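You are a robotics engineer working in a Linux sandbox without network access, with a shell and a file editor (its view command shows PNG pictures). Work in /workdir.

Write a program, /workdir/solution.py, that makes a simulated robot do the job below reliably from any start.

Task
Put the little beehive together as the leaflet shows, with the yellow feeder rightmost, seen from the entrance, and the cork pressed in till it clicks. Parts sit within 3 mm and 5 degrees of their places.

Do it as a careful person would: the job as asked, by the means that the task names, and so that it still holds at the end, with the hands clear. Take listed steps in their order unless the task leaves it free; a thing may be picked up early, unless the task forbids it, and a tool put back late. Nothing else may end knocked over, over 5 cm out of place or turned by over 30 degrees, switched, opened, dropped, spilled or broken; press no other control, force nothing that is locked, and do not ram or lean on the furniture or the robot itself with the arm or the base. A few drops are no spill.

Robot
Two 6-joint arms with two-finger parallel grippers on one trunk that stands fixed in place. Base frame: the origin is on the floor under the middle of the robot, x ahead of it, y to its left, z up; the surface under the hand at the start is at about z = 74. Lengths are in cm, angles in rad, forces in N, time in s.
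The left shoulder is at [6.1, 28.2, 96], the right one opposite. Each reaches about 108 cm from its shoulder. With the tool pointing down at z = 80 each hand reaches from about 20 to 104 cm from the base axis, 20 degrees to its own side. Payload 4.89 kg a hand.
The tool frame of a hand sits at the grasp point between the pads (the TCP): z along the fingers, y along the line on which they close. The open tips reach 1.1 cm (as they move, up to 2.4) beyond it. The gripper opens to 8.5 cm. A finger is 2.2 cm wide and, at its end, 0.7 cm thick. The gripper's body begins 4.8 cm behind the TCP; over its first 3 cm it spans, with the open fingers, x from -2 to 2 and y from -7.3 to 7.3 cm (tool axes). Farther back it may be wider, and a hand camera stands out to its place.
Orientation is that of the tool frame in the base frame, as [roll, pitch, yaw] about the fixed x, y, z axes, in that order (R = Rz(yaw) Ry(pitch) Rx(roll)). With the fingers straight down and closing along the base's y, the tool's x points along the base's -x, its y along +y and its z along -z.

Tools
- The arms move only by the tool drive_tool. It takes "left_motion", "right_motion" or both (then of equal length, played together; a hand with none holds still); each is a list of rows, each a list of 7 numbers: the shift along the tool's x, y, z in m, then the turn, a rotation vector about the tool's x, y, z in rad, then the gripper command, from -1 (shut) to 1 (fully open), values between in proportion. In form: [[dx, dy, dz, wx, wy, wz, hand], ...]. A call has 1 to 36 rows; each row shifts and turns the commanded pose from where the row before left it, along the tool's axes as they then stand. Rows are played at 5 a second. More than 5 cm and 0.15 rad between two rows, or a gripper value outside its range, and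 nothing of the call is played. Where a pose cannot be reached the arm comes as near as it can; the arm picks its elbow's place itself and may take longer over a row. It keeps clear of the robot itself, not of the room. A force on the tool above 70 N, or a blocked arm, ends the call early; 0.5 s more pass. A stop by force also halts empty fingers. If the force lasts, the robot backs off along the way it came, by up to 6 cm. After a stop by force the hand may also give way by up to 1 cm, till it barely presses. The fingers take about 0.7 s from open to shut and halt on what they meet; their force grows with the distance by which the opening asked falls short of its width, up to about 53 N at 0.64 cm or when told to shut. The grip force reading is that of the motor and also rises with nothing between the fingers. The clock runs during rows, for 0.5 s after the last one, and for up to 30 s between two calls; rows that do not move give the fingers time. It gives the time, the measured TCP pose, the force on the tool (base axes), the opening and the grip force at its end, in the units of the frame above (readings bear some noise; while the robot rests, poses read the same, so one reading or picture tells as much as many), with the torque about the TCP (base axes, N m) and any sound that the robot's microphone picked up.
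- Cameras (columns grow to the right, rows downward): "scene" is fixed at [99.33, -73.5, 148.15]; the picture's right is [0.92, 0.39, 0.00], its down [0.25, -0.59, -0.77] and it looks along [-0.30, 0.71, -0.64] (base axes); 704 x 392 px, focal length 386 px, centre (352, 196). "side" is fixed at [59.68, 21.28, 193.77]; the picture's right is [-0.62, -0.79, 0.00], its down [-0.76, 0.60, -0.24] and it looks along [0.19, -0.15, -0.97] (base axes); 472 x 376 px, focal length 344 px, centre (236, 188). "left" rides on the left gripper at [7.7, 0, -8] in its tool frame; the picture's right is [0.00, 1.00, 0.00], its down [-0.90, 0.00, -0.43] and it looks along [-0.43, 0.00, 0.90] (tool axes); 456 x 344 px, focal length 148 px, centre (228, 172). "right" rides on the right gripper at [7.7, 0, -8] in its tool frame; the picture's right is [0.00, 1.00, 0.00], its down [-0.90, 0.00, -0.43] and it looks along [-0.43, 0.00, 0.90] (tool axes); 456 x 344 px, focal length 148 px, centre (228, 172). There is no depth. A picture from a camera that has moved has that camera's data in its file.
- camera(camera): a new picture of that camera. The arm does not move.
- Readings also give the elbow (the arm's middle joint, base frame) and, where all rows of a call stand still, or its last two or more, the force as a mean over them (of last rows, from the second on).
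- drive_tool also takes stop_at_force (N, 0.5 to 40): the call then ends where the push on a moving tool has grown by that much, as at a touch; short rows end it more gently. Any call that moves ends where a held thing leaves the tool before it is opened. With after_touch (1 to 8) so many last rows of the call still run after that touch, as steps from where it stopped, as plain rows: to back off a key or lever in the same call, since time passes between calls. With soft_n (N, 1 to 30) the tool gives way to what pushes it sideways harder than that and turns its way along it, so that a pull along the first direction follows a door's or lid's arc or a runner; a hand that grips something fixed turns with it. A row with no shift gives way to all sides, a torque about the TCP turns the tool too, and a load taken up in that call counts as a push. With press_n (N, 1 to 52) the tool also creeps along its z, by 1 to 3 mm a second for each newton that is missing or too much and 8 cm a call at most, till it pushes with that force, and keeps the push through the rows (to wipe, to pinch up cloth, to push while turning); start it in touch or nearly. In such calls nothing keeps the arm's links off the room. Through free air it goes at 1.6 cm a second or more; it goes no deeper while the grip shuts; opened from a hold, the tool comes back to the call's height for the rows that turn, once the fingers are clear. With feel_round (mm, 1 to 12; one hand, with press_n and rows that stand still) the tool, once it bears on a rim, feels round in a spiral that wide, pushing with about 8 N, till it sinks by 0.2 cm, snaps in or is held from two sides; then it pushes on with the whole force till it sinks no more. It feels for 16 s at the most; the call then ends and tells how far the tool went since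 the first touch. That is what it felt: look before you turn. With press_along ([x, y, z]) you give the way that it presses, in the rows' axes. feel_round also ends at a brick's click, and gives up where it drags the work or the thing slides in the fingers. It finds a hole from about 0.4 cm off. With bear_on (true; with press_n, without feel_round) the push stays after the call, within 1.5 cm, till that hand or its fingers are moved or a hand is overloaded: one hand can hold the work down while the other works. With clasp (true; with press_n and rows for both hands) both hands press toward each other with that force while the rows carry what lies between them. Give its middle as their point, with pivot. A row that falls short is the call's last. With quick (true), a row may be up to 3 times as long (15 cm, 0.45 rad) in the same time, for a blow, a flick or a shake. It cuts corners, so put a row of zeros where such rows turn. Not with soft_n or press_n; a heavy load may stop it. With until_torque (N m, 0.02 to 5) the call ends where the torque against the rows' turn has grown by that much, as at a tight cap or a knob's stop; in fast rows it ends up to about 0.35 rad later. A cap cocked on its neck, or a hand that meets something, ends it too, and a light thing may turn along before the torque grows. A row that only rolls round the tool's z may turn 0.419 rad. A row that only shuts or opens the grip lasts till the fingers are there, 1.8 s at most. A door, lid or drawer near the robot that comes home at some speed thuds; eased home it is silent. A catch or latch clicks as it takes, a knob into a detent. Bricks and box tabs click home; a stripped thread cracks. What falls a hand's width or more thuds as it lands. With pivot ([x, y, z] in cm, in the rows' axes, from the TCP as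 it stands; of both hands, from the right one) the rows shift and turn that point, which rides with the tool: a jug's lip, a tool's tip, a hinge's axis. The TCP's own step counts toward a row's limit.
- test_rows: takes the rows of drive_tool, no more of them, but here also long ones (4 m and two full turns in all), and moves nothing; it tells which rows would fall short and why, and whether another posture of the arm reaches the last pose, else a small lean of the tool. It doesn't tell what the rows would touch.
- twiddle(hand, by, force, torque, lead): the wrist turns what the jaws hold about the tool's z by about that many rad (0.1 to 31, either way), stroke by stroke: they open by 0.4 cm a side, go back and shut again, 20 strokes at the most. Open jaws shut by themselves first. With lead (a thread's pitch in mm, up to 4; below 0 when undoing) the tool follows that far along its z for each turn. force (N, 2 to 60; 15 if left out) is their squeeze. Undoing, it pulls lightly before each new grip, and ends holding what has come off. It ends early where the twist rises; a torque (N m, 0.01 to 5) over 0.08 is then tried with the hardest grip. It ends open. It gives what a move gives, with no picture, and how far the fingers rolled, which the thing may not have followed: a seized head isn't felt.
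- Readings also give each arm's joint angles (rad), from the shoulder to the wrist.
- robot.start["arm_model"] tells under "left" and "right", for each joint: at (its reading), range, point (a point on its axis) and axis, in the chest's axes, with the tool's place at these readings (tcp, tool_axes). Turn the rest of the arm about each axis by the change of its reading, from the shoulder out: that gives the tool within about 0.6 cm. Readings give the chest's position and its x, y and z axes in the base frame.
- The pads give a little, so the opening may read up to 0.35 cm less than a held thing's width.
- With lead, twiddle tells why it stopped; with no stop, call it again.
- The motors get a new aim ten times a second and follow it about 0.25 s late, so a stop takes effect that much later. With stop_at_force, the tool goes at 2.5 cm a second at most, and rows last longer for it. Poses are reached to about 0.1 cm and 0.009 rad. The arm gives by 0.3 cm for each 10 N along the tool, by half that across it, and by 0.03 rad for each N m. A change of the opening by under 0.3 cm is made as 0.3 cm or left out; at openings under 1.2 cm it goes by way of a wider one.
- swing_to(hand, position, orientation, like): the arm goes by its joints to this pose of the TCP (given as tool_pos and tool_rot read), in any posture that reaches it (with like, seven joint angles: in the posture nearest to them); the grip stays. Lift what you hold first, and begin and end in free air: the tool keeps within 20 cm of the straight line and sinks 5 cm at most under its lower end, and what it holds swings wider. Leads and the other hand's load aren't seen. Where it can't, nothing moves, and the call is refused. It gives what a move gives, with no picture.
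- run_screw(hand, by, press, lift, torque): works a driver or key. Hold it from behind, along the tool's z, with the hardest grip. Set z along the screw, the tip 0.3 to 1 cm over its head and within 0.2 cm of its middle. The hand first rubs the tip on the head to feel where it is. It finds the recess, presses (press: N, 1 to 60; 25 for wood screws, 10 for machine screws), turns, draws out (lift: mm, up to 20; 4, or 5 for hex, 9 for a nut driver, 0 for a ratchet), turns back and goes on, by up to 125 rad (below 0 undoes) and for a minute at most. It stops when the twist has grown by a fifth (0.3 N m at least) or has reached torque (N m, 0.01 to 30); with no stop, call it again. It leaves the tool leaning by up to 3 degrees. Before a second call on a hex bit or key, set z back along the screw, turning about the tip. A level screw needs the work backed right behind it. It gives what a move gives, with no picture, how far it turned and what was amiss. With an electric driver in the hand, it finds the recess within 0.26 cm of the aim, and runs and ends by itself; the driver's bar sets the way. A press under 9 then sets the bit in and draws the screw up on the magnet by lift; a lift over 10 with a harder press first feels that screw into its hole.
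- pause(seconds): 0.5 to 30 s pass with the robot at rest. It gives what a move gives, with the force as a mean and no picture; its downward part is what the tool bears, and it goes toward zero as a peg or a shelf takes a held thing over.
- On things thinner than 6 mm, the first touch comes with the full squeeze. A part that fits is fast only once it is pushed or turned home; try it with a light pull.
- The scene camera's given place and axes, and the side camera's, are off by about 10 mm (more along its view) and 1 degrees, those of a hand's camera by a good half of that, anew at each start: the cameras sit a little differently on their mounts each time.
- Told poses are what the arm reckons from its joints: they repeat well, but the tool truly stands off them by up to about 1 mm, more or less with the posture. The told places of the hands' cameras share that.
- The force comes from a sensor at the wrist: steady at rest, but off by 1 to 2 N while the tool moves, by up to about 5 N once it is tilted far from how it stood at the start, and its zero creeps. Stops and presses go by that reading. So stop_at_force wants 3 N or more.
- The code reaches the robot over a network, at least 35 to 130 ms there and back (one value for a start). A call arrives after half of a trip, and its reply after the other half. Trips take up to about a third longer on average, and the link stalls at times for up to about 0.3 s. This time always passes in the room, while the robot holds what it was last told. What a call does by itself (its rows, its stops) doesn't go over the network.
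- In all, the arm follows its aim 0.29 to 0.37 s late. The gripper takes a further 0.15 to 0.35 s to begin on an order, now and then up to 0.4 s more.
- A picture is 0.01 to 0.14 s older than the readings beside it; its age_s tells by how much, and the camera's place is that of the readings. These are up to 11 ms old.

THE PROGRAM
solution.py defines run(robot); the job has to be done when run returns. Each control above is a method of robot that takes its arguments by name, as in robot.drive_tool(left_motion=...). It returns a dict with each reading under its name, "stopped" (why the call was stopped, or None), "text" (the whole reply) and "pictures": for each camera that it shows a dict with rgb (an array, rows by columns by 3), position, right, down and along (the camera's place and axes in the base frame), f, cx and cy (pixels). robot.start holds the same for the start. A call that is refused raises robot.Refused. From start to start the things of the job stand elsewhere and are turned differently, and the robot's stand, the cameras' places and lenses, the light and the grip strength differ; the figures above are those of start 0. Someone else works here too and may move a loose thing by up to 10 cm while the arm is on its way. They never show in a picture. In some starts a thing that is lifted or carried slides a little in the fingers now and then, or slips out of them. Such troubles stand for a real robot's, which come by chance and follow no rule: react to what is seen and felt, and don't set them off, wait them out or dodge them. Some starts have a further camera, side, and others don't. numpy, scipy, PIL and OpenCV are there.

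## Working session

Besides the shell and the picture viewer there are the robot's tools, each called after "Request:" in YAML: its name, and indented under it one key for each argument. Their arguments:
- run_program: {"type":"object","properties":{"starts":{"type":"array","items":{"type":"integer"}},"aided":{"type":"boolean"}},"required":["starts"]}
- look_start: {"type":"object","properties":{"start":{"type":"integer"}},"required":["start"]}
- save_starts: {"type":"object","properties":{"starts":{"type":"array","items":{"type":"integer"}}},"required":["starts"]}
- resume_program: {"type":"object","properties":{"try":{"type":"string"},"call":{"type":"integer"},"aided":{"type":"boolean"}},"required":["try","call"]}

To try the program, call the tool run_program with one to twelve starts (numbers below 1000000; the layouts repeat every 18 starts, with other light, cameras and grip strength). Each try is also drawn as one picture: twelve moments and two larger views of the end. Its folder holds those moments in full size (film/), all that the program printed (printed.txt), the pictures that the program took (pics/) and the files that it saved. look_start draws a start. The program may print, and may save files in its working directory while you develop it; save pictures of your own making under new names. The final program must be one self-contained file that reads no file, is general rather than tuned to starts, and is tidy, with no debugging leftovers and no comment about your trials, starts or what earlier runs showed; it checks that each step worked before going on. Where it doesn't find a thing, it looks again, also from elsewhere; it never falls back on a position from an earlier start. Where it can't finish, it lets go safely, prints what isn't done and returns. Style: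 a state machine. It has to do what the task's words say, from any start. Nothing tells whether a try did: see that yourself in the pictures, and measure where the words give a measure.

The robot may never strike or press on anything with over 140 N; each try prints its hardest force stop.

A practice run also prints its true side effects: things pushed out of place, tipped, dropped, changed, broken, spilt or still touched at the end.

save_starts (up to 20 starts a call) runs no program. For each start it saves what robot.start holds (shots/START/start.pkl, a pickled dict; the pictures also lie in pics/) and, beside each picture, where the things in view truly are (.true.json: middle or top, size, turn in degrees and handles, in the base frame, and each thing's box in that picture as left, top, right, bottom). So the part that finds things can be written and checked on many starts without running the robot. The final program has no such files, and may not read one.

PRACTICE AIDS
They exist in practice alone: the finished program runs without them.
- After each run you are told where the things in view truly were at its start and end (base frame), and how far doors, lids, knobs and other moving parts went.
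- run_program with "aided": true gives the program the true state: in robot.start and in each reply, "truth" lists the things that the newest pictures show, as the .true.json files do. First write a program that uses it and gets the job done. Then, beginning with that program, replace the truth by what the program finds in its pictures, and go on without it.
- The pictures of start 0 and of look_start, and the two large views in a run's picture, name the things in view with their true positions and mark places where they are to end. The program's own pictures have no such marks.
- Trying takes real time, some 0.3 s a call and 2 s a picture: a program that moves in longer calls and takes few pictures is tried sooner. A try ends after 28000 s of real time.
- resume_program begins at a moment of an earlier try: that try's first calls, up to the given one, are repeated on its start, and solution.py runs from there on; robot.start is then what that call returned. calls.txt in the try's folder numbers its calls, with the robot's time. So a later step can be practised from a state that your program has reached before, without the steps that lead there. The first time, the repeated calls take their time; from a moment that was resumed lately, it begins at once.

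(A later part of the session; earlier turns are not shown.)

```bash
cd /workdir && cat src/f_*.py src/g_*.py
```

```text
# --------------------------------------------------------------------------------------- search

CELL = 0.4
WORK_AREA = (52.0, 118.0, -72.0, 78.0)


def light_gain(views):
    """How bright the table's green looks in one camera's views, in red, green and blue."""
    colours = []
    for view in views:
        pixels = view.project(np.mgrid[62:100, -58:58, TABLE_HEIGHT:TABLE_HEIGHT + 1].reshape(3, -1).T)
        colours.extend(view.colours(pixels[None, view.sees(pixels)])[0])
    red, green, blue = np.transpose(colours)
    return np.median(np.array(colours)[(green > 0.98 * red) & (green > blue)], axis=0) / COLOURS[PAINT["green"]]


def likeness(colours, own):
    """From 0 to 1: how well colours in a picture fit a paint's own."""
    unclipped = np.maximum(own * (colours / own).max(axis=-1, keepdims=True), colours)
    seen, own = np.log(np.where(colours > 245, unclipped, np.maximum(colours, 0)) + 15), np.log(own + 15)
    level = (seen - own).mean(axis=-1)
    tint = own - own.mean(axis=-1, keepdims=True)
    off = seen - own - level[..., None]
    depth, paler = np.linalg.norm(tint, axis=-1), (off * unit(tint)).sum(axis=-1)
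    misfit = ((level / 0.42) ** 2 + (paler / (0.1 + 0.2 * depth)) ** 2
              + ((off ** 2).sum(axis=-1) - paler ** 2) / (0.09 + 0.06 * depth) ** 2)
    return 1 / (1 + misfit / 4) ** 2


@functools.lru_cache(maxsize=48)
def painted(view, paint):
    """For each pixel: its likeness to the paint times its weight, and the weight; steep rays count most."""
    pixels = np.indices(view.clear.shape[::-1]).T.reshape(-1, 2)
    weight = view.clear * np.maximum(-view.rays(pixels)[:, 2], 0).reshape(view.clear.shape) ** 3
    return np.float32(np.dstack([weight * likeness(view.image, np.float32(view.paints[paint])), weight]))


def paint_map(views, paint, height, area):
    """For each cell of a level plane: how much the views show the paint there, and how much they show another."""
    x0, x1, y0, y1 = area
    total = 0
    for view in views:
        lens = np.c_[np.diag([view.focal, view.focal, 1])[:, :2], np.r_[view.centre, 1]]
        plane = np.c_[[0, CELL, 0], [CELL, 0, 0], np.array([x0, y0, height]) - view.eye]
        total = total + cv2.warpPerspective(painted(view, paint), lens @ view.pose[:3, :3].T @ plane,
                                            (round((y1 - y0) / CELL), round((x1 - x0) / CELL)),
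                                            flags=cv2.INTER_LINEAR | cv2.WARP_INVERSE_MAP)
    return total[..., 0] / (total[..., 1] + 0.01), (total[..., 1] - total[..., 0]) / (total[..., 1] + 0.01)


def top_pattern(model, rest):
    """The resting model from above, in layers: paint, height, points on the layer and points just round it."""
    span = np.arange(-model.radius - 1.5, model.radius + 1.5, 0.2)
    middle = carried(rest, model.middle)
    grid = np.dstack(np.meshgrid(span + middle[0], span + middle[1], indexing="ij"))
    eye = middle + [0.03, 0.03, 400]
    rays = unit(np.c_[grid.reshape(-1, 2), np.full(len(span) ** 2, middle[2])] - eye)
    depth, paint, _, _ = cast([(model, rest)], eye, rays)
    paint, height = paint.reshape(grid.shape[:2]), (eye[2] + rays[:, 2] * depth).reshape(grid.shape[:2])
    step = np.floor(np.minimum(height.max() - height, 99) / 0.7)
    layers = []
    for each, level in sorted(set(zip(paint[height > -1], step[height > -1]))):
        inside = (paint == each) & (step == level)
        gap = cv2.distanceTransform(np.uint8(~inside), cv2.DIST_L2, 3) * 0.2
        outside = (gap > 0.3) & (gap < 0.9) & ((paint != each) | (step > level + 4))
        if outside.sum() > 8 and inside.sum() > 12:
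            layers.append((each, np.median(height[inside]), grid[inside], grid[outside]))
    return layers


def likely_poses(views, kind, look, rest, area, count):
    """Scores and poses on the table, best first, at which the look's pattern from above shows in the views."""
    layers, chance = top_pattern(look, rest), np.random.default_rng(0)
    margin = int(np.linalg.norm(np.vstack([layer[3] for layer in layers]), axis=1).max() / CELL) + 2
    wide = np.array(area) + np.array([-1, 1, -1, 1]) * margin * CELL
    probes = []
    for paint, height, inside, outside in layers:
        maps = paint_map(views, paint, TABLE_HEIGHT + height, wide)
        share = round(80 * len(outside) / sum(len(layer[3]) for layer in layers) + 0.2)
        for seen, points in zip(maps, (inside, outside)):
            probes += [(seen, point) for point in chance.choice(points, share)]
    rows, columns = np.array(probes[0][0].shape) - 2 * margin
    period = 2 * np.pi / (kind.symmetry if tilt_of(rest) < 0.1 else 1)
    yaws = np.linspace(0, period, int(period * look.radius / 0.7) + 1, endpoint=False)
    scores = np.zeros((len(yaws), rows, columns), np.float32)
    for score, yaw in zip(scores, yaws):
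        corners = np.rint(np.array([point for _, point in probes]) @ turn(z=yaw)[:2, :2].T / CELL).astype(int) + margin
        for (seen, _), (row, column) in zip(probes, corners):
            score += seen[row:row + rows, column:column + columns]
    found = []
    for _ in range(count):
        best, row, column = np.unravel_index(scores.argmax(), scores.shape)
        pose = upright(area[0] + row * CELL, area[2] + column * CELL, TABLE_HEIGHT, yaws[best]) @ rest
        found.append((scores[best, row, column] / len(probes), look, pose))
        alike = np.abs(wrapped(yaws - yaws[best], period)) < 0.6
        scores[alike, max(row - 6, 0):row + 7, max(column - 6, 0):column + 7] = -np.inf
    return found


def paint_match(views, model, pose, others):
    """How well the colours fit, over the pixels in which the model should show among the other things."""
    inner = carried(pose, np.random.default_rng(0).uniform(model.low, model.high, (250, 3)))
    fits = [np.zeros(1)]
    for view in views:
        pixels = view.project(inner)
        pixels = pixels[view.sees(pixels)]
        _, paint, normal, met = cast([(model, pose)] + others + view.carrying, view.eye, view.rays(pixels))
        own = met == 0
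        if own.any():
            shade = 0.55 + 0.45 * np.maximum(normal[own, 2:], 0)
            fits.append(likeness(view.colours(pixels[None, own])[0], view.paints[paint[own]] * shade))
    return np.concatenate(fits).mean()


def best_views(views, model, pose, count=3):
    """The views that show most of the model."""
    points = carried(pose, model.points[::7])
    return sorted(views, key=lambda view: -view.sees(view.project(points)).mean() ** 2
                  * (view.eye[2] - pose[2, 3]) / np.linalg.norm(view.eye - pose[:3, 3]) ** 2)[:count]


def clearance(a, b, far=1.5):
    """The gap between two (model, pose) pairs, at most far; below zero where they overlap."""
    gap = far
    if np.linalg.norm(carried(a[1], a[0].middle) - carried(b[1], b[0].middle)) < a[0].radius + b[0].radius + far:
        for (model, pose), (other, other_pose) in ((a, b), (b, a)):
            points = carried(inverse(other_pose) @ pose, model.points)
            points = points[((points > other.low - far) & (points < other.high + far)).all(axis=1)]
            if len(points):
                gap = min(gap, other.distance(points).min())
    return gap


# ---------------------------------------------------------------------------------------- scene

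@dataclasses.dataclass(eq=False)
class Thing:
    kind: Kind
    pose: np.ndarray
    place: np.ndarray = None    # in the floor's frame, once it is part of the hive

    @property
    def solid(self):
        return self.kind.model, self.pose

    @property
    def points(self):
        return carried(self.pose, self.kind.model.points)


def overlaps(kind, pose, solids):
    snug = RACK_OF[kind].model if kind in RACK_OF else None
    return any(clearance((kind.model, pose), solid) < (-0.7 if solid[0] is snug else -0.4) for solid in solids)


def crowds(kind, pose, solids):
    """Whether the part's middle would be where something else stands; only frames may be in a rack."""
    middle = carried(pose, kind.model.middle)
    for model, place in solids:
        outside = np.abs(carried(inverse(place), middle) - model.middle) - (model.high - model.middle)
        holder = model is TABLE[0] or kind in RACK_OF and model is RACK_OF[kind].model
        if not holder and outside[:2].max() < 0.5:
            return True
    return False


def same_place(kind, a, b, near):
    turned = wrapped(yaw_of(inverse(a) @ b), 2 * np.pi / kind.symmetry)
    return np.linalg.norm(a[:3, 3] - b[:3, 3]) < near and abs(turned) < 0.4 and tilt_of(inverse(a) @ b) < 0.4


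class Scene:
    """What is known to stand on the table."""

    def __init__(self):
        self.things = []
        self.surface = None     # the cells of a skyline that are known to be table top

    def without(self, *left_out):
        return [thing for thing in self.things if thing not in left_out]

    def all(self, *kinds):
        return [thing for thing in self.things if thing.kind in kinds]

    @property
    def floor(self):
        return self.all(FLOOR)[0]

    @property
    def hive(self):
        return [thing for thing in self.things if thing.place is not None]

    def loose(self, kind):
        return [thing for thing in self.all(kind) if thing.place is None]

    def copy(self):
        scene = Scene()
        scene.things, scene.surface = [dataclasses.replace(thing) for thing in self.things], self.surface
        return scene

    def solids(self, *left_out):
        return [thing.solid for thing in self.without(*left_out)] + [TABLE]

    def rack_slots(self, kind):
        return [rack.pose @ shift(x, 0, 1.6) for rack in self.all(RACK_OF.get(kind)) for x in RACK_PITCH * SLOTS]

    def racked(self, rack):
        """The frames that hang in a rack, each with its place there."""
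        return [(thing, place) for thing in self.things if RACK_OF.get(thing.kind) is rack.kind
                for x, yaw in itertools.product(RACK_PITCH * SLOTS, (0, np.pi)) for place in [upright(x, 0, 1.6, yaw)]
                if apart(thing.pose, rack.pose @ place)[0] < 1.8 and apart(thing.pose, rack.pose @ place)[1] < 0.2]

    def sightings(self, views, kind, area, count, others):
        """Scores and poses, best first, at which the views show a part of this kind among the other solids."""
        likely = [each for look in kind.looks for level in kind.levels
                  for each in likely_poses(views, kind, look, shift(z=level), area, 25)]
        guesses = [(kind.model, pose) for pose in self.rack_slots(kind) if not crowds(kind, pose, others)]
        wanted = len(guesses) + 2 * count + 3 * len(kind.looks) + 2 * len(kind.levels)
        for _, look, pose in sorted(likely, key=lambda each: -each[0]):
            if (len(guesses) < wanted and not any(look is seen and same_place(kind, pose, at, 2) for seen, at in guesses)
                    and not crowds(kind, pose, others)):
                guesses.append((look, pose))
        leeway = (0.8, 0.8, 0.8, 0.08, 0.04, 0.1) if len(kind.levels) > 1 else (0.8, 0.8, 0.02, 0.005, 0.005, 0.1)
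        found = []
        for look, guess in guesses:
            near = best_views(views, look, guess)
            result = fit(near, [(look, np.eye(4))], guess, others, leeway)
            if result.match > 0.35 and not overlaps(kind, result.pose, others) and not crowds(kind, result.pose, others):
                in_slot = any(same_place(kind, result.pose, slot, 0.6) for slot in self.rack_slots(kind))
                found.append((result.match + 0.7 * paint_match(near, look, result.pose, others) + 0.1 * in_slot,
                              result.pose))
        return sorted(found, key=lambda each: -each[0])

    def discover(self, views, kind, count, least_score):
        """Adds things of this kind until there are so many, as far as the views show them."""
        known = None
        while known != len(self.all(kind)) < count:
            known = len(self.all(kind))
            for score, pose in self.sightings(views, kind, WORK_AREA, count - known, self.solids()):
                twins = [twin.solid for twin in self.all(kind)]
                if (score > least_score and len(twins) < count
                        and not crowds(kind, pose, twins) and not overlaps(kind, pose, twins)):
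                    self.things.append(Thing(kind, pose))


# ------------------------------------------------------------------------------- arms and routes

LEAST_SLACK = 0.4       # of the arm's full stretch that stays unused
MOST_ROLL = 2.93        # of the last joint
LINK_RADIUS = 5.5


class Arm:
    """Works out how one arm stands for poses of its tool."""

    def __init__(self, start, hand):
        told = start["arm_model"][hand]
        chest = pose_of(start["chest position"], start["chest axes"])
        tool = chest @ pose_of(told["tcp"], told["tool_axes"])
        axes = np.array(told["axis"]) @ chest[:3, :3].T
        self.base, shoulder, _, elbow, forearm_end, knuckle, flange = carried(chest, np.array(told["point"]))
        wrist = knuckle + axes[5] * ((flange - knuckle) @ axes[5])
        across = axes[1] * np.sign(np.cross(wrist - self.base, axes[1])[2])
        self.wrist = carried(inverse(tool), wrist)
        self.offset, self.forearm_offset = across @ (wrist - self.base), across @ (forearm_end - self.base)
        self.upper_arm = np.linalg.norm(np.cross(across, elbow - shoulder))
        self.forearm = np.linalg.norm(np.cross(across, forearm_end - elbow))
        link = unit(np.cross(across, tool[:3, 2]))
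        self.link = link @ (knuckle - wrist)
        self.roll_sign = np.sign(axes[6] @ tool[:3, 2])
        self.roll_zero = told["at"][6] + self.roll_sign * np.arctan2(link @ tool[:3, 1], link @ tool[:3, 0])

    def postures(self, poses):
        """For an array of poses: the unused stretch, the last joint's angle and points along the links."""
        wrist = poses[..., :3, :3] @ self.wrist + poses[..., :3, 3]
        x, y, _ = np.moveaxis(wrist - self.base, -1, 0)
        heading = np.arctan2(y, x) - np.arcsin(np.clip(self.offset / np.hypot(x, y), -1, 1))
        ahead = np.stack([np.cos(heading), np.sin(heading), 0 * heading], axis=-1)
        across = np.cross(UP, ahead)
        link = unit(np.cross(across, poses[..., :3, 2]))
        roll = wrapped(self.roll_zero - self.roll_sign * np.arctan2((link * poses[..., :3, 1]).sum(axis=-1),
                                                                    (link * poses[..., :3, 0]).sum(axis=-1)))
        knuckle = wrist + self.link * link
        out, rise = ((knuckle - self.base) * ahead).sum(axis=-1), knuckle[..., 2] - self.base[2]
        span = np.hypot(out, rise)
        lift = np.arctan2(rise, out) + np.arccos(np.clip(
            (self.upper_arm ** 2 + span ** 2 - self.forearm ** 2) / (2 * self.upper_arm * span), -1, 1))[...]
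        elbow = self.base + self.forearm_offset * across + self.upper_arm * (
            np.cos(lift)[..., None] * ahead + np.sin(lift)[..., None] * UP)
        end = knuckle + (self.forearm_offset - self.offset) * across
        links = [wrist + 5 * poses[..., :3, 2], wrist, knuckle, (knuckle + end) / 2]
        links += [end + share * (elbow - end) for share in (0, 0.2, 0.4)]
        return self.upper_arm + self.forearm - span, roll, np.stack(links, axis=-2)

    def strain(self, poses, solids=()):
        """How awkward the poses are for the arm; infinite where it can't take them among the solids."""
        slack, roll, links = self.postures(poses)
        for model, pose in solids:
            if pose[2, 3] + model.high[2] + LINK_RADIUS > links[..., 2].min():
                outside = np.abs(carried(inverse(pose), links) - model.middle) - (model.high - model.middle)
                slack = slack * (np.linalg.norm(np.maximum(outside, 0), axis=-1).min(axis=-1) > LINK_RADIUS)
        inward = -(poses[..., :2, 2] * unit(poses[..., :2, 3] - self.base[:2])).sum(axis=-1)
        flatness = np.maximum(poses[..., 2, 2] + 0.64, 0)
        cost = (np.maximum(4 - slack, 0) / 2 + np.maximum(1.2 - slack, 0) * 2 + np.maximum(np.abs(roll) - 2.6, 0) * 2
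                + np.maximum(inward, 0) * 3 + flatness * (2 + 12 * (1 + inward)))
        from_above = (poses[..., 2, 2] < -0.2) & (np.abs(poses[..., 2, 1]) < 0.75) & (inward < 0.55)
        return np.where((slack > LEAST_SLACK) & (np.abs(roll) < MOST_ROLL) & from_above, cost, np.inf)


class Skyline:
    """How high things stand over each square centimetre, for moving above them."""
    CORNER, SIZE = np.array([0, -120]), (160, 240)

    def __init__(self, things):
        self.tops = np.full(self.SIZE, TABLE_HEIGHT, np.float32)
        for thing in things:
            self.tops = np.maximum(self.tops, self.covered(thing.points) * np.float32(thing.points[:, 2].max()))
        self.front = min(thing.points[:, 0].min() for thing in things) if things else 0
        self.grown = {room: cv2.dilate(self.tops, cv2.getStructuringElement(cv2.MORPH_ELLIPSE, (2 * room + 1,) * 2))
                      for room in (1, 2, 4, 5)}

    @classmethod
    def cells(cls, points):
        cells = np.clip(np.rint(points[..., :2] - cls.CORNER).astype(np.int32), 0, np.int32(cls.SIZE) - 1)
        return cells[..., 0], cells[..., 1]

    @classmethod
    def covered(cls, points):
        """The cells under the points' convex hull."""
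        outline = cv2.convexHull(np.stack(cls.cells(points)[::-1], axis=1))
        return cv2.fillConvexPoly(np.zeros(cls.SIZE, np.uint8), outline, 1)

    def lacking(self, arm, body, poses, room=2):
        """How much each pose must rise for the body's points (in the tool frame) and the arm to pass with this room."""
        points = np.einsum("nij,pj->npi", poses[:, :3, :3], body) + poses[:, None, :3, 3]
        lack = []
        for grown, places, margin in ((room, points, 2.0), (room + 3, arm.postures(poses)[2], LINK_RADIUS + 1)):
            lack.append((self.grown[grown][self.cells(places)] + margin - places[..., 2]).max(axis=1))
        return np.maximum(np.maximum(*lack), 0)


def arch(heights):
    """The lowest line without a dip that nowhere lies under these heights."""
    count = len(heights)
    line = np.array(heights)
    for a, b in itertools.combinations(range(count), 2):
        line[a:b + 1] = np.maximum(line[a:b + 1], np.linspace(heights[a], heights[b], b - a + 1))
    return line


def route(arm, skyline, body, start, goal, room=2):
    """Poses from above the start to above the goal, over all that stands between; None if there is no way."""
    shares = np.linspace(0, 1, 21)
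    swing = yaw_of(goal @ inverse(start))
    for pull, swing in itertools.product((0, 12, 24), (swing, swing - np.copysign(2 * np.pi, swing))):
        unswung = turn(z=-swing) @ goal
        poses = np.array([turn(z=share * swing) @ blend(start, unswung, share)
                          for share in (np.clip((shares - 0.15) / 0.7, 0, 1) if pull else shares)])
        poses[:, :3, 3] = start[:3, 3] + np.outer(shares, goal[:3, 3] - start[:3, 3])
        pulled = pull * np.minimum(4 * np.minimum(shares, 1 - shares), 1)
        poses[:, :2, 3] -= pulled[:, None] * unit(poses[:, :2, 3] - arm.base[:2])
        poses[:, 0, 3] = np.maximum(poses[:, 0, 3], min(skyline.front + 6, start[0, 3], goal[0, 3]))
        lack = skyline.lacking(arm, body, poses, room)
        lack[1:-1] = np.max([lack[:-2], lack[1:-1], lack[2:]], axis=0) if apart(start, goal)[0] > 25 else lack[1:-1]
        poses[:, 2, 3] = arch(poses[:, 2, 3] + lack)
        slack, roll, _ = arm.postures(poses)
        if slack[int(lack[0] < 0.3):].min() > room * LEAST_SLACK / 4 and np.abs(np.unwrap(roll)).max() < MOST_ROLL + 0.08:
            return list(poses)
    return None


def body_points(opening, held=None):
    """Points all over the gripper and over the (model, place) that it holds, in the tool frame."""
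    points = gripper(round(opening, 1)).points[::5]
    return points if held is None else np.vstack([points, carried(held[1], held[0].points[::2])])
```

```bash
cd /workdir && cat src/h_*.py src/i_*.py
```

```text
# ------------------------------------------------------------------------------------- planning

LEANS = np.radians(np.arange(-50, 51, 10))
CANTS = np.radians([0, -11, 11, -22, 22])
STAGING_COST = 2.5      # of setting a part down on the way, in the measure of the arms' strain
MOVING_COST = 10.0      # of building elsewhere than where the floor stands
EASY_BUILD = 30.0       # the cost of a whole hive up to which no better site is sought


@functools.cache
def grasps(kind):
    """All ways to take a part of this kind: the pinches, the tool's poses in the part's frame, and drawbacks."""
    ways = list(itertools.product(kind.pinches, (-np.pi / 2, np.pi / 2), LEANS))
    poses = [tool_down(pinch.x, pinch.y, pinch.bottom + 1.1 * abs(np.sin(lean)), pinch.heading + side, lean)
             @ shift(z=-tip_length(pinch.width)) for pinch, side, lean in ways]
    return ([pinch for pinch, _, _ in ways], np.array(poses),
            np.array([pinch.drawback + (lean / 0.45) ** 2 for pinch, _, lean in ways]))


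@dataclasses.dataclass
class Plan:
    """How one hand takes a thing to its goal."""
    thing: Thing
    side: int               # which hand
    number: int             # of the grasp
    taking: np.ndarray      # the tool's pose in the thing's frame as the fingers shut
    goal: np.ndarray
    opening: float          # when going down to take it
    release: float          # when letting go
    cost: float
    place: np.ndarray = None    # of the goal in the floor's frame, where it lies in the hive

    @property
    def pinch(self):
        return grasps(self.thing.kind)[0][self.number]

    @property
    def grasp(self):
        return grasps(self.thing.kind)[1][self.number]


def raised(poses, height):
    return shift(z=height) @ poses


def alike_poses(kind, pose):
    return [pose @ turn(z=angle) for angle in np.arange(kind.symmetry) * 2 * np.pi / kind.symmetry]


def entry_height(kind):
    """From how far above its place in the hive the part is lowered."""
    return kind.model.high[2] + LUG_DEPTH + 1.2 if kind in RACK_OF else {BLOCK: 3.5, CORK: 3.5}.get(kind, 2.2)


def finger_room(pinch, tool, own, solids):
    """The widest of the pinch's openings that has room at this pose, and what its tightness costs."""
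    best = None, np.inf
    for rank, opening in enumerate(pinch.openings):
        hand = gripper(opening), tool
        gap = min(clearance(hand, solid) for solid in solids if solid is not TABLE)
        if min(gap, clearance(hand, own), clearance(hand, TABLE)) > 0.05:
            best = min(best, (opening, 0.2 * rank + 2.5 * max(0.7 - gap, 0)), key=lambda each: each[1])
            if gap > 0.7:
                break
    return best


def cheapest(plans):
    return min(filter(None, plans), key=lambda plan: plan.cost, default=None)


class Planner:
    """Chooses hands, grasps and places."""

    def __init__(self, arms, scene):
        self.arms, self.scene = arms, scene
        self.failed = []        # (thing, number of the grasp) of attempts that went wrong
        self.in_hand = None     # the plan of a thing that is still held

    def reach_costs(self, kind, poses, lift, solids=()):
        """For each hand, each of the part's poses and each grasp: the arm's strain there and when lifted."""
        tools = np.array(poses)[:, None] @ grasps(kind)[1]
        return np.array([np.maximum(arm.strain(tools, solids), arm.strain(raised(tools, lift))) for arm in self.arms])

    def takings(self, thing, solids=()):
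        """For each hand and grasp: the cost, and the tool's pose in the thing's frame.

        A narrow part that stands on the table may be taken with the fingers canted; it tips as they shut.
        """
        pinches, places, drawbacks = grasps(thing.kind)
        narrow = min(thing.kind.model.high[:2]) < 1 and thing.pose[2, 3] < TABLE_HEIGHT + 0.5
        cants = CANTS if narrow else CANTS[:1]
        middles = np.array([upright(pinch.x, pinch.y, pinch.bottom + 0.7, pinch.heading) for pinch in pinches])
        ways = np.array([middles @ turn(y=cant) @ np.linalg.inv(middles) @ places for cant in cants])
        costs = np.array([np.maximum(arm.strain(thing.pose @ ways, solids), arm.strain(raised(thing.pose @ ways, 2)))
                          for arm in self.arms]) + 5 * np.abs(cants)[:, None] + drawbacks
        for number in (number for failed, number in self.failed if failed is thing):
            costs[..., [pinch == pinches[number] for pinch in pinches]] += 0.4
            costs[..., number] += 1
        if self.in_hand:
            costs[:] = np.inf
            costs[self.in_hand.side, 0, self.in_hand.number] = 0
        return costs.min(axis=1, keepdims=True), ways[costs.argmin(axis=1), np.arange(len(places))]

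    def placing_costs(self, kind, goal):
        return self.reach_costs(kind, alike_poses(kind, goal), entry_height(kind)).min(axis=1, keepdims=True)

    def access(self, thing, solids):
        """The least that it costs to take the thing among these solids."""
        costs, ways = self.takings(thing, solids)
        best = np.inf
        for side, _, number in zip(*np.unravel_index(np.argsort(costs, axis=None)[:80], costs.shape)):
            if costs[side, 0, number] < best:
                room = finger_room(grasps(thing.kind)[0][number], thing.pose @ ways[side, number], thing.solid, solids)
                best = min(best, costs[side, 0, number] + room[1])
        return best

    def transfer(self, thing, goals, lift, goal_costs=0.0):
        """The least awkward way to bring the thing to one of the goals, lowering it by lift; None if there is none."""
        kind, solids, skyline = thing.kind, self.scene.solids(thing), Skyline(self.scene.without(thing))
        pinches, places, _ = grasps(kind)
        costs, ways = self.takings(thing, solids)
        costs = costs + self.reach_costs(kind, goals, lift, solids) + np.reshape(goal_costs, (-1, 1))
        for arm, cost in zip(self.arms, costs):
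            cost += 0.1 * np.abs(arm.postures(np.array(goals)[:, None] @ places)[1] - arm.postures(thing.pose @ places)[1])
        room = functools.cache(lambda side, n: finger_room(pinches[n], thing.pose @ ways[side, n], thing.solid, solids))
        best, tried = None, np.zeros(len(pinches))
        for side, choice, number in zip(*np.unravel_index(np.argsort(costs, axis=None), costs.shape)):
            cost, goal, bound = costs[side, choice, number], goals[choice], best.cost - 0.2 if best else np.inf
            if cost >= bound or tried.sum() > 150:
                break
            opening, tightness = room(side, number)
            if cost + tightness >= bound or tried[number] > (60 if self.in_hand else 5):
                continue
            tried[number] += 1
            start, end = thing.pose @ ways[side, number], goal @ places[number]
            release, end_tightness = finger_room(pinches[number], end, (kind.model, goal), solids)
            cost += tightness + 0.3 * end_tightness
            body = body_points(opening, (kind.model, inverse(places[number])))
            if cost < bound and route(self.arms[side], skyline, body, start, end):
                best = Plan(thing, side, number, ways[side, number], goal, opening, release, cost)
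        return best

    def free_spots(self, thing, margin, added=(), ignored=()):
        """Poses on the table at which the thing would stand clear of the others by the margin."""
        free = Skyline([*self.scene.without(thing, *ignored), *added]).tops <= TABLE_HEIGHT
        room = cv2.distanceTransform(np.uint8(free), cv2.DIST_L2, 5) * self.scene.surface
        middles = np.argwhere(room[::2, ::2] > margin) * 2 + Skyline.CORNER
        model, spots = thing.kind.model, []
        footprint = np.array(list(itertools.product(*np.linspace(model.low[:2], model.high[:2], 9).T)))
        for yaw in np.arange(0, 2 * np.pi - 0.01, 2 * np.pi if thing.kind is CORK else np.pi / 12):
            fits = room[Skyline.cells(middles[:, None] + footprint @ turn(z=yaw)[:2, :2].T)].min(axis=1) > margin
            spots += [upright(x, y, TABLE_HEIGHT, yaw) for x, y in middles[fits]]
        return spots

    def staging(self, thing, site):
        """A plan that sets the thing down where it can be taken anew, beside the finished hive."""
        kind, hive = thing.kind, [(FLOOR.model, site)] + [(each.model, site @ place) for each, place in STEPS]
        onward = grasps(kind)[2] + self.placing_costs(kind, site @ dict(STEPS)[kind])
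        for margin in (4.5, 2.5, 1.5):
            spots = self.free_spots(thing, margin, [Thing(FLOOR, site)])
            spots = [spots[index] for index in np.random.default_rng(0).permutation(len(spots))[:150]]
            if spots:
                costs = (onward + self.reach_costs(kind, spots, 4, hive)).min(axis=(0, 2))
                plan = self.transfer(thing, spots, 3, costs + STAGING_COST)
                if plan:
                    return plan
        return None

    def floor_move(self, site):
        """The next move that brings the floor to the site: small parts that are in the way go first."""
        for thing in self.scene.all(BLOCK, CORK):
            if clearance((FLOOR.model, site), thing.solid) < 1:
                return self.staging(thing, site)
        return self.transfer(self.scene.floor, [site], 3)

    def rescue(self, step):
        """A plan that fetches a part from behind the hive before this step's tier bars the way to it."""
        site, kinds = self.scene.floor.pose, [kind for kind, _ in STEPS]
        built = [(kind.model, site @ place) for kind, place in STEPS]
        for thing in self.scene.without(*self.scene.hive):
            if thing.kind in kinds[step + 1:] and apart(thing.pose, site)[0] < 35:
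                turn_of = len(kinds) - 1 - kinds[::-1].index(thing.kind)
                now = self.access(thing, self.scene.solids(thing))
                soon = self.access(thing, self.scene.solids(thing) + [built[step]])
                later = self.access(thing, self.scene.solids(thing, *self.scene.all(*kinds[:turn_of])) + built[:turn_of])
                if soon > now + 1 and later > now + STAGING_COST and (plan := self.staging(thing, site)):
                    return plan
        return None

    def put_down(self, plan, site):
        """A plan that frees the hand of what it holds by this plan; None if there is none."""
        planner = Planner(self.arms, self.scene)
        planner.in_hand = plan
        if plan.thing.kind is FLOOR:
            return planner.transfer(plan.thing, self.free_spots(plan.thing, 1.5)[::10] + [site], 3)
        return planner.staging(plan.thing, site)

    def next_move(self, site):
        """The next plan on the way to a hive at this site; None if there is none."""
        floor = self.scene.floor
        if floor.place is None:
            return self.floor_move(site)
        step = len(self.scene.hive) - 1
        kind, place = STEPS[step]
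        if kind in (DEEP_BOX, SHALLOW_BOX) and (plan := self.rescue(step)):
            return plan
        things = self.scene.loose(kind)
        things = [thing for thing in things if crowds(kind, thing.pose, [floor.solid])] or things
        plan = cheapest(self.transfer(thing, alike_poses(kind, floor.pose @ place), entry_height(kind)) for thing in things)
        if plan:
            plan.place = inverse(floor.pose) @ plan.goal
        if not plan or plan.cost > STAGING_COST + 1.5:
            plan = cheapest([plan] + [self.staging(thing, floor.pose) for thing in things])
        return plan

    def rehearse(self, site):
        """What it would cost to build the whole hive at this site; steps that can't be done count dearly."""
        scene, total = self.scene.copy(), 0.0
        planner = Planner(self.arms, scene)
        for _ in range(len(STEPS) + 8):
            if scene.floor.place is None and same_place(FLOOR, scene.floor.pose, site, 1.5):
                scene.floor.place = np.eye(4)
            plan = planner.next_move(site) if len(scene.hive) <= len(STEPS) else None
            if plan is None:
                break
            plan.thing.pose, plan.thing.place, total = plan.goal, plan.place, total + plan.cost + plan.cost ** 2 / 5
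        return total + 100 * (len(STEPS) + 1 - len(scene.hive))

    def site_strain(self, site):
        """About how awkward it is for the arms to put the parts together at this site."""
        return sum((self.placing_costs(kind, site @ place) + grasps(kind)[2]).min(axis=(1, 2)).clip(0, 4).mean()
                   * INVENTORY[kind] for kind, place in dict(STEPS).items())

    def site(self):
        """Where to build: where the floor stands, unless the arms work much more easily elsewhere."""
        floor, small = self.scene.floor, self.scene.all(BLOCK, CORK)
        options = [(self.rehearse(floor.pose), floor.pose)]
        if options[0][0] > EASY_BUILD:
            spots = self.free_spots(floor, 1.9, ignored=small)
            spots = sorted(spots, key=lambda spot: np.hypot(*spot[:2, 3] * [1, 2]) + 10 * abs(spot[0, 0]))[:300:2]
            in_the_way = [sum(clearance((FLOOR.model, spot), thing.solid) < 1 for thing in small) for spot in spots]
            costs = [self.site_strain(spot) + STAGING_COST * count for spot, count in zip(spots, in_the_way)]
            for index in np.argsort(costs):
                if len(options) < 6 and not any(same_place(FLOOR, spots[index], site, 3) for _, site in options):
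                    options.append((self.rehearse(spots[index]) + MOVING_COST, spots[index]))
        return min(options, key=lambda each: each[0])[1]


# ---------------------------------------------------------------------------------------- hands

ROWS_A_CALL = 36
ROW_TURN = 0.13
SOFT_FORCE = 2.0        # from which a pushing hand gives way sideways


class Trouble(Exception):
    """Something went otherwise than planned."""

    def __init__(self, message, lost=None):
        super().__init__(message)
        self.lost = lost        # a thing that is no longer where it was thought to be


def evenly(path, step):
    """Poses along a path that lie no more than a step and a row's turn apart."""
    spans = [max(distance / step, angle / ROW_TURN) + 1e-6 for distance, angle in map(apart, path, path[1:])]
    ends = np.r_[0, np.cumsum(spans)]
    places = np.interp(np.linspace(0, ends[-1], int(ends[-1]) + 2)[1:], ends, np.arange(len(path)))
    before = np.minimum(places.astype(int), len(path) - 2)
    return [blend(path[index], path[index + 1], place - index) for place, index in zip(places, before)]


class Hand:
    """Drives one arm with its gripper, and takes its camera's pictures."""

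    def __init__(self, robot, name):
        self.robot, self.name, self.reading = robot, name, robot.start
        self.arm = Arm(robot.start, name)
        self.rest = tool_down(*self.arm.base[:2] * [1, 1.1] + [50, 0], TABLE_HEIGHT + 34)
        self.mount_error, self.gain = np.eye(4), 1.0
        self.opening = FULL_OPENING     # as last asked
        self.held = None                # the thing in the fingers
        self.hold = None                # its pose in the tool frame
        self.trail = []                 # the last route, by which it can back out
        self.clicked = False            # whether a click was heard since it last took something

    def read(self, quantity):
        return np.array(self.reading[f"{self.name}_{quantity}"], float)

    @property
    def pose(self):
        return pose_of(self.read("tool_pos"), Rotation.from_euler("xyz", self.read("tool_rot")).as_matrix().T)

    @property
    def width(self):
        return float(np.clip(self.read("width"), 0, FULL_OPENING))

    @property
    def body(self):
        return body_points(max(self.width, self.opening), self.held and (self.held.kind.model, self.hold))

    def play(self, steps, **options):
        """One call of drive_tool, with a row for each of these changes of pose; True if a touch ended it."""
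        command = 2 * self.opening / FULL_OPENING - 1
        rows = [[*map(float, step[:3, 3] / 100), *map(float, rotation_vector(step)), command] for step in steps]
        self.reading = self.robot.drive_tool(**{f"{self.name}_motion": rows}, **options)
        stopped = self.reading["stopped"]
        self.clicked |= any(sound in self.reading["text"].partition("heard:")[2] for sound in ("click", "snap"))
        if self.held:
            self.held.pose = self.pose @ self.hold
            if self.width < 0.6 or "left the tool" in (stopped or ""):
                lost, self.held = self.held, None
                raise Trouble(f"the {lost.kind.name} left the fingers", lost)
        if stopped and "as much as was asked" not in stopped:
            raise Trouble(stopped)
        return bool(stopped)

    def follow(self, poses, step=3.5, **options):
        """Moves along the poses and comes to rest; True if a touch ended the move."""
        while poses:
            path = evenly([self.pose] + poses, step)
            path, poses = [self.pose] + path[:ROWS_A_CALL - 1], path[ROWS_A_CALL - 1:]
            steps = [inverse(a) @ b for a, b in zip(path, path[1:])]
            if self.play(steps + [np.eye(4)] * (not poses), **options):
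                return True
            distance, angle = apart(self.pose, path[-1])
            if distance > 1 or angle > 0.08:
                raise Trouble(f"the {self.name} arm fell short of its pose")
        return False

    def feel(self, pose, force=5.0, step=0.45):
        """Goes straight toward the pose until it touches something; True if it did."""
        return self.follow([pose], step, stop_at_force=force)

    def rise(self, skyline):
        """Goes straight up until the hand and what it holds are over all that stands round them."""
        lacking = skyline.lacking(self.arm, self.body, self.pose[None], room=1)[0]
        if lacking > 0.2 and self.feel(raised(self.pose, lacking), force=14):
            raise Trouble(f"the {self.name} hand is caught")

    def way(self, start, goal, skyline):
        return route(self.arm, skyline, self.body, start, goal) or route(self.arm, skyline, self.body, start, goal, room=1)

    def travel(self, goal, skyline):
        """Goes over all that stands in the way, to the goal or as near above it as is free."""
        back = []
        while not (way := self.way(([self.pose] + back)[-1], goal, skyline)):
            if self.held or len(back) == len(self.trail):
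                raise Trouble(f"there is no way for the {self.name} arm")
            back.append(self.trail[-1 - len(back)])
        self.follow(back, step=2)
        if way[0][2, 3] > self.pose[2, 3] + 0.3:
            self.follow(way[:1], step=2)
        self.trail = way
        self.follow(way[1:])

    def push_down(self, force, **options):
        """Pushes straight down with this force, and eases off again."""
        along = [*map(float, -UP @ self.pose[:3, :3])]
        with contextlib.suppress(Trouble):
            self.play([np.eye(4)] * 15, press_n=force, press_along=along, **options)
        self.play([np.eye(4)] * 10, press_n=6.0, press_along=along, soft_n=SOFT_FORCE)

    def set_opening(self, opening):
        if opening != self.opening:
            self.opening = opening
            self.play([np.eye(4)] * 2)

    def take(self, thing, hold):
        self.held, self.hold, self.clicked = thing, hold, False

    def let_go(self, opening):
        self.held = None
        self.set_opening(opening)

    def picture(self):
        return self.robot.camera(camera=self.name)["pictures"][self.name]

    def view_of(self, picture, opening):
        clear = clear_of_gripper(picture, CAMERA_MOUNT @ self.mount_error, opening)
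        return View(picture, camera_pose(picture) @ self.mount_error, clear, self.gain)

    def look(self):
        return self.view_of(self.picture(), self.width)

    def vantage(self, near, points, skyline, solids):
        """A pose beside this one, and turned as it is, from which the camera sees most of the points."""
        offsets = [(reach * np.cos(angle), reach * np.sin(angle), 0) for reach in (6, 12, 18)
                   for angle in np.arange(12) * np.pi / 6]
        poses = np.array([shift(*offset) @ near for offset in offsets])
        poses[:, 2, 3] += skyline.lacking(self.arm, self.body, poses)
        points = points[np.random.default_rng(0).permutation(len(points))[:150]]
        blank = self.view_of(self.robot.start["pictures"][self.name], self.width)
        scores = []
        for pose, strain in zip(poses, self.arm.strain(poses)):
            blank.pose = pose @ CAMERA_MOUNT
            sight = points[blank.sees(blank.project(points))] - blank.eye
            distances = np.linalg.norm(sight, axis=1)
            held = [(self.held.kind.model, pose @ self.hold)] if self.held else []
            seen = cast(held + solids, blank.eye, unit(sight))[0] > distances - 0.1
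            scores.append((1 / np.maximum(distances[seen], 14)).sum() / (1 + strain / 4) + 1e-3 * np.isfinite(strain))
        return poses[np.argmax(scores)]
```

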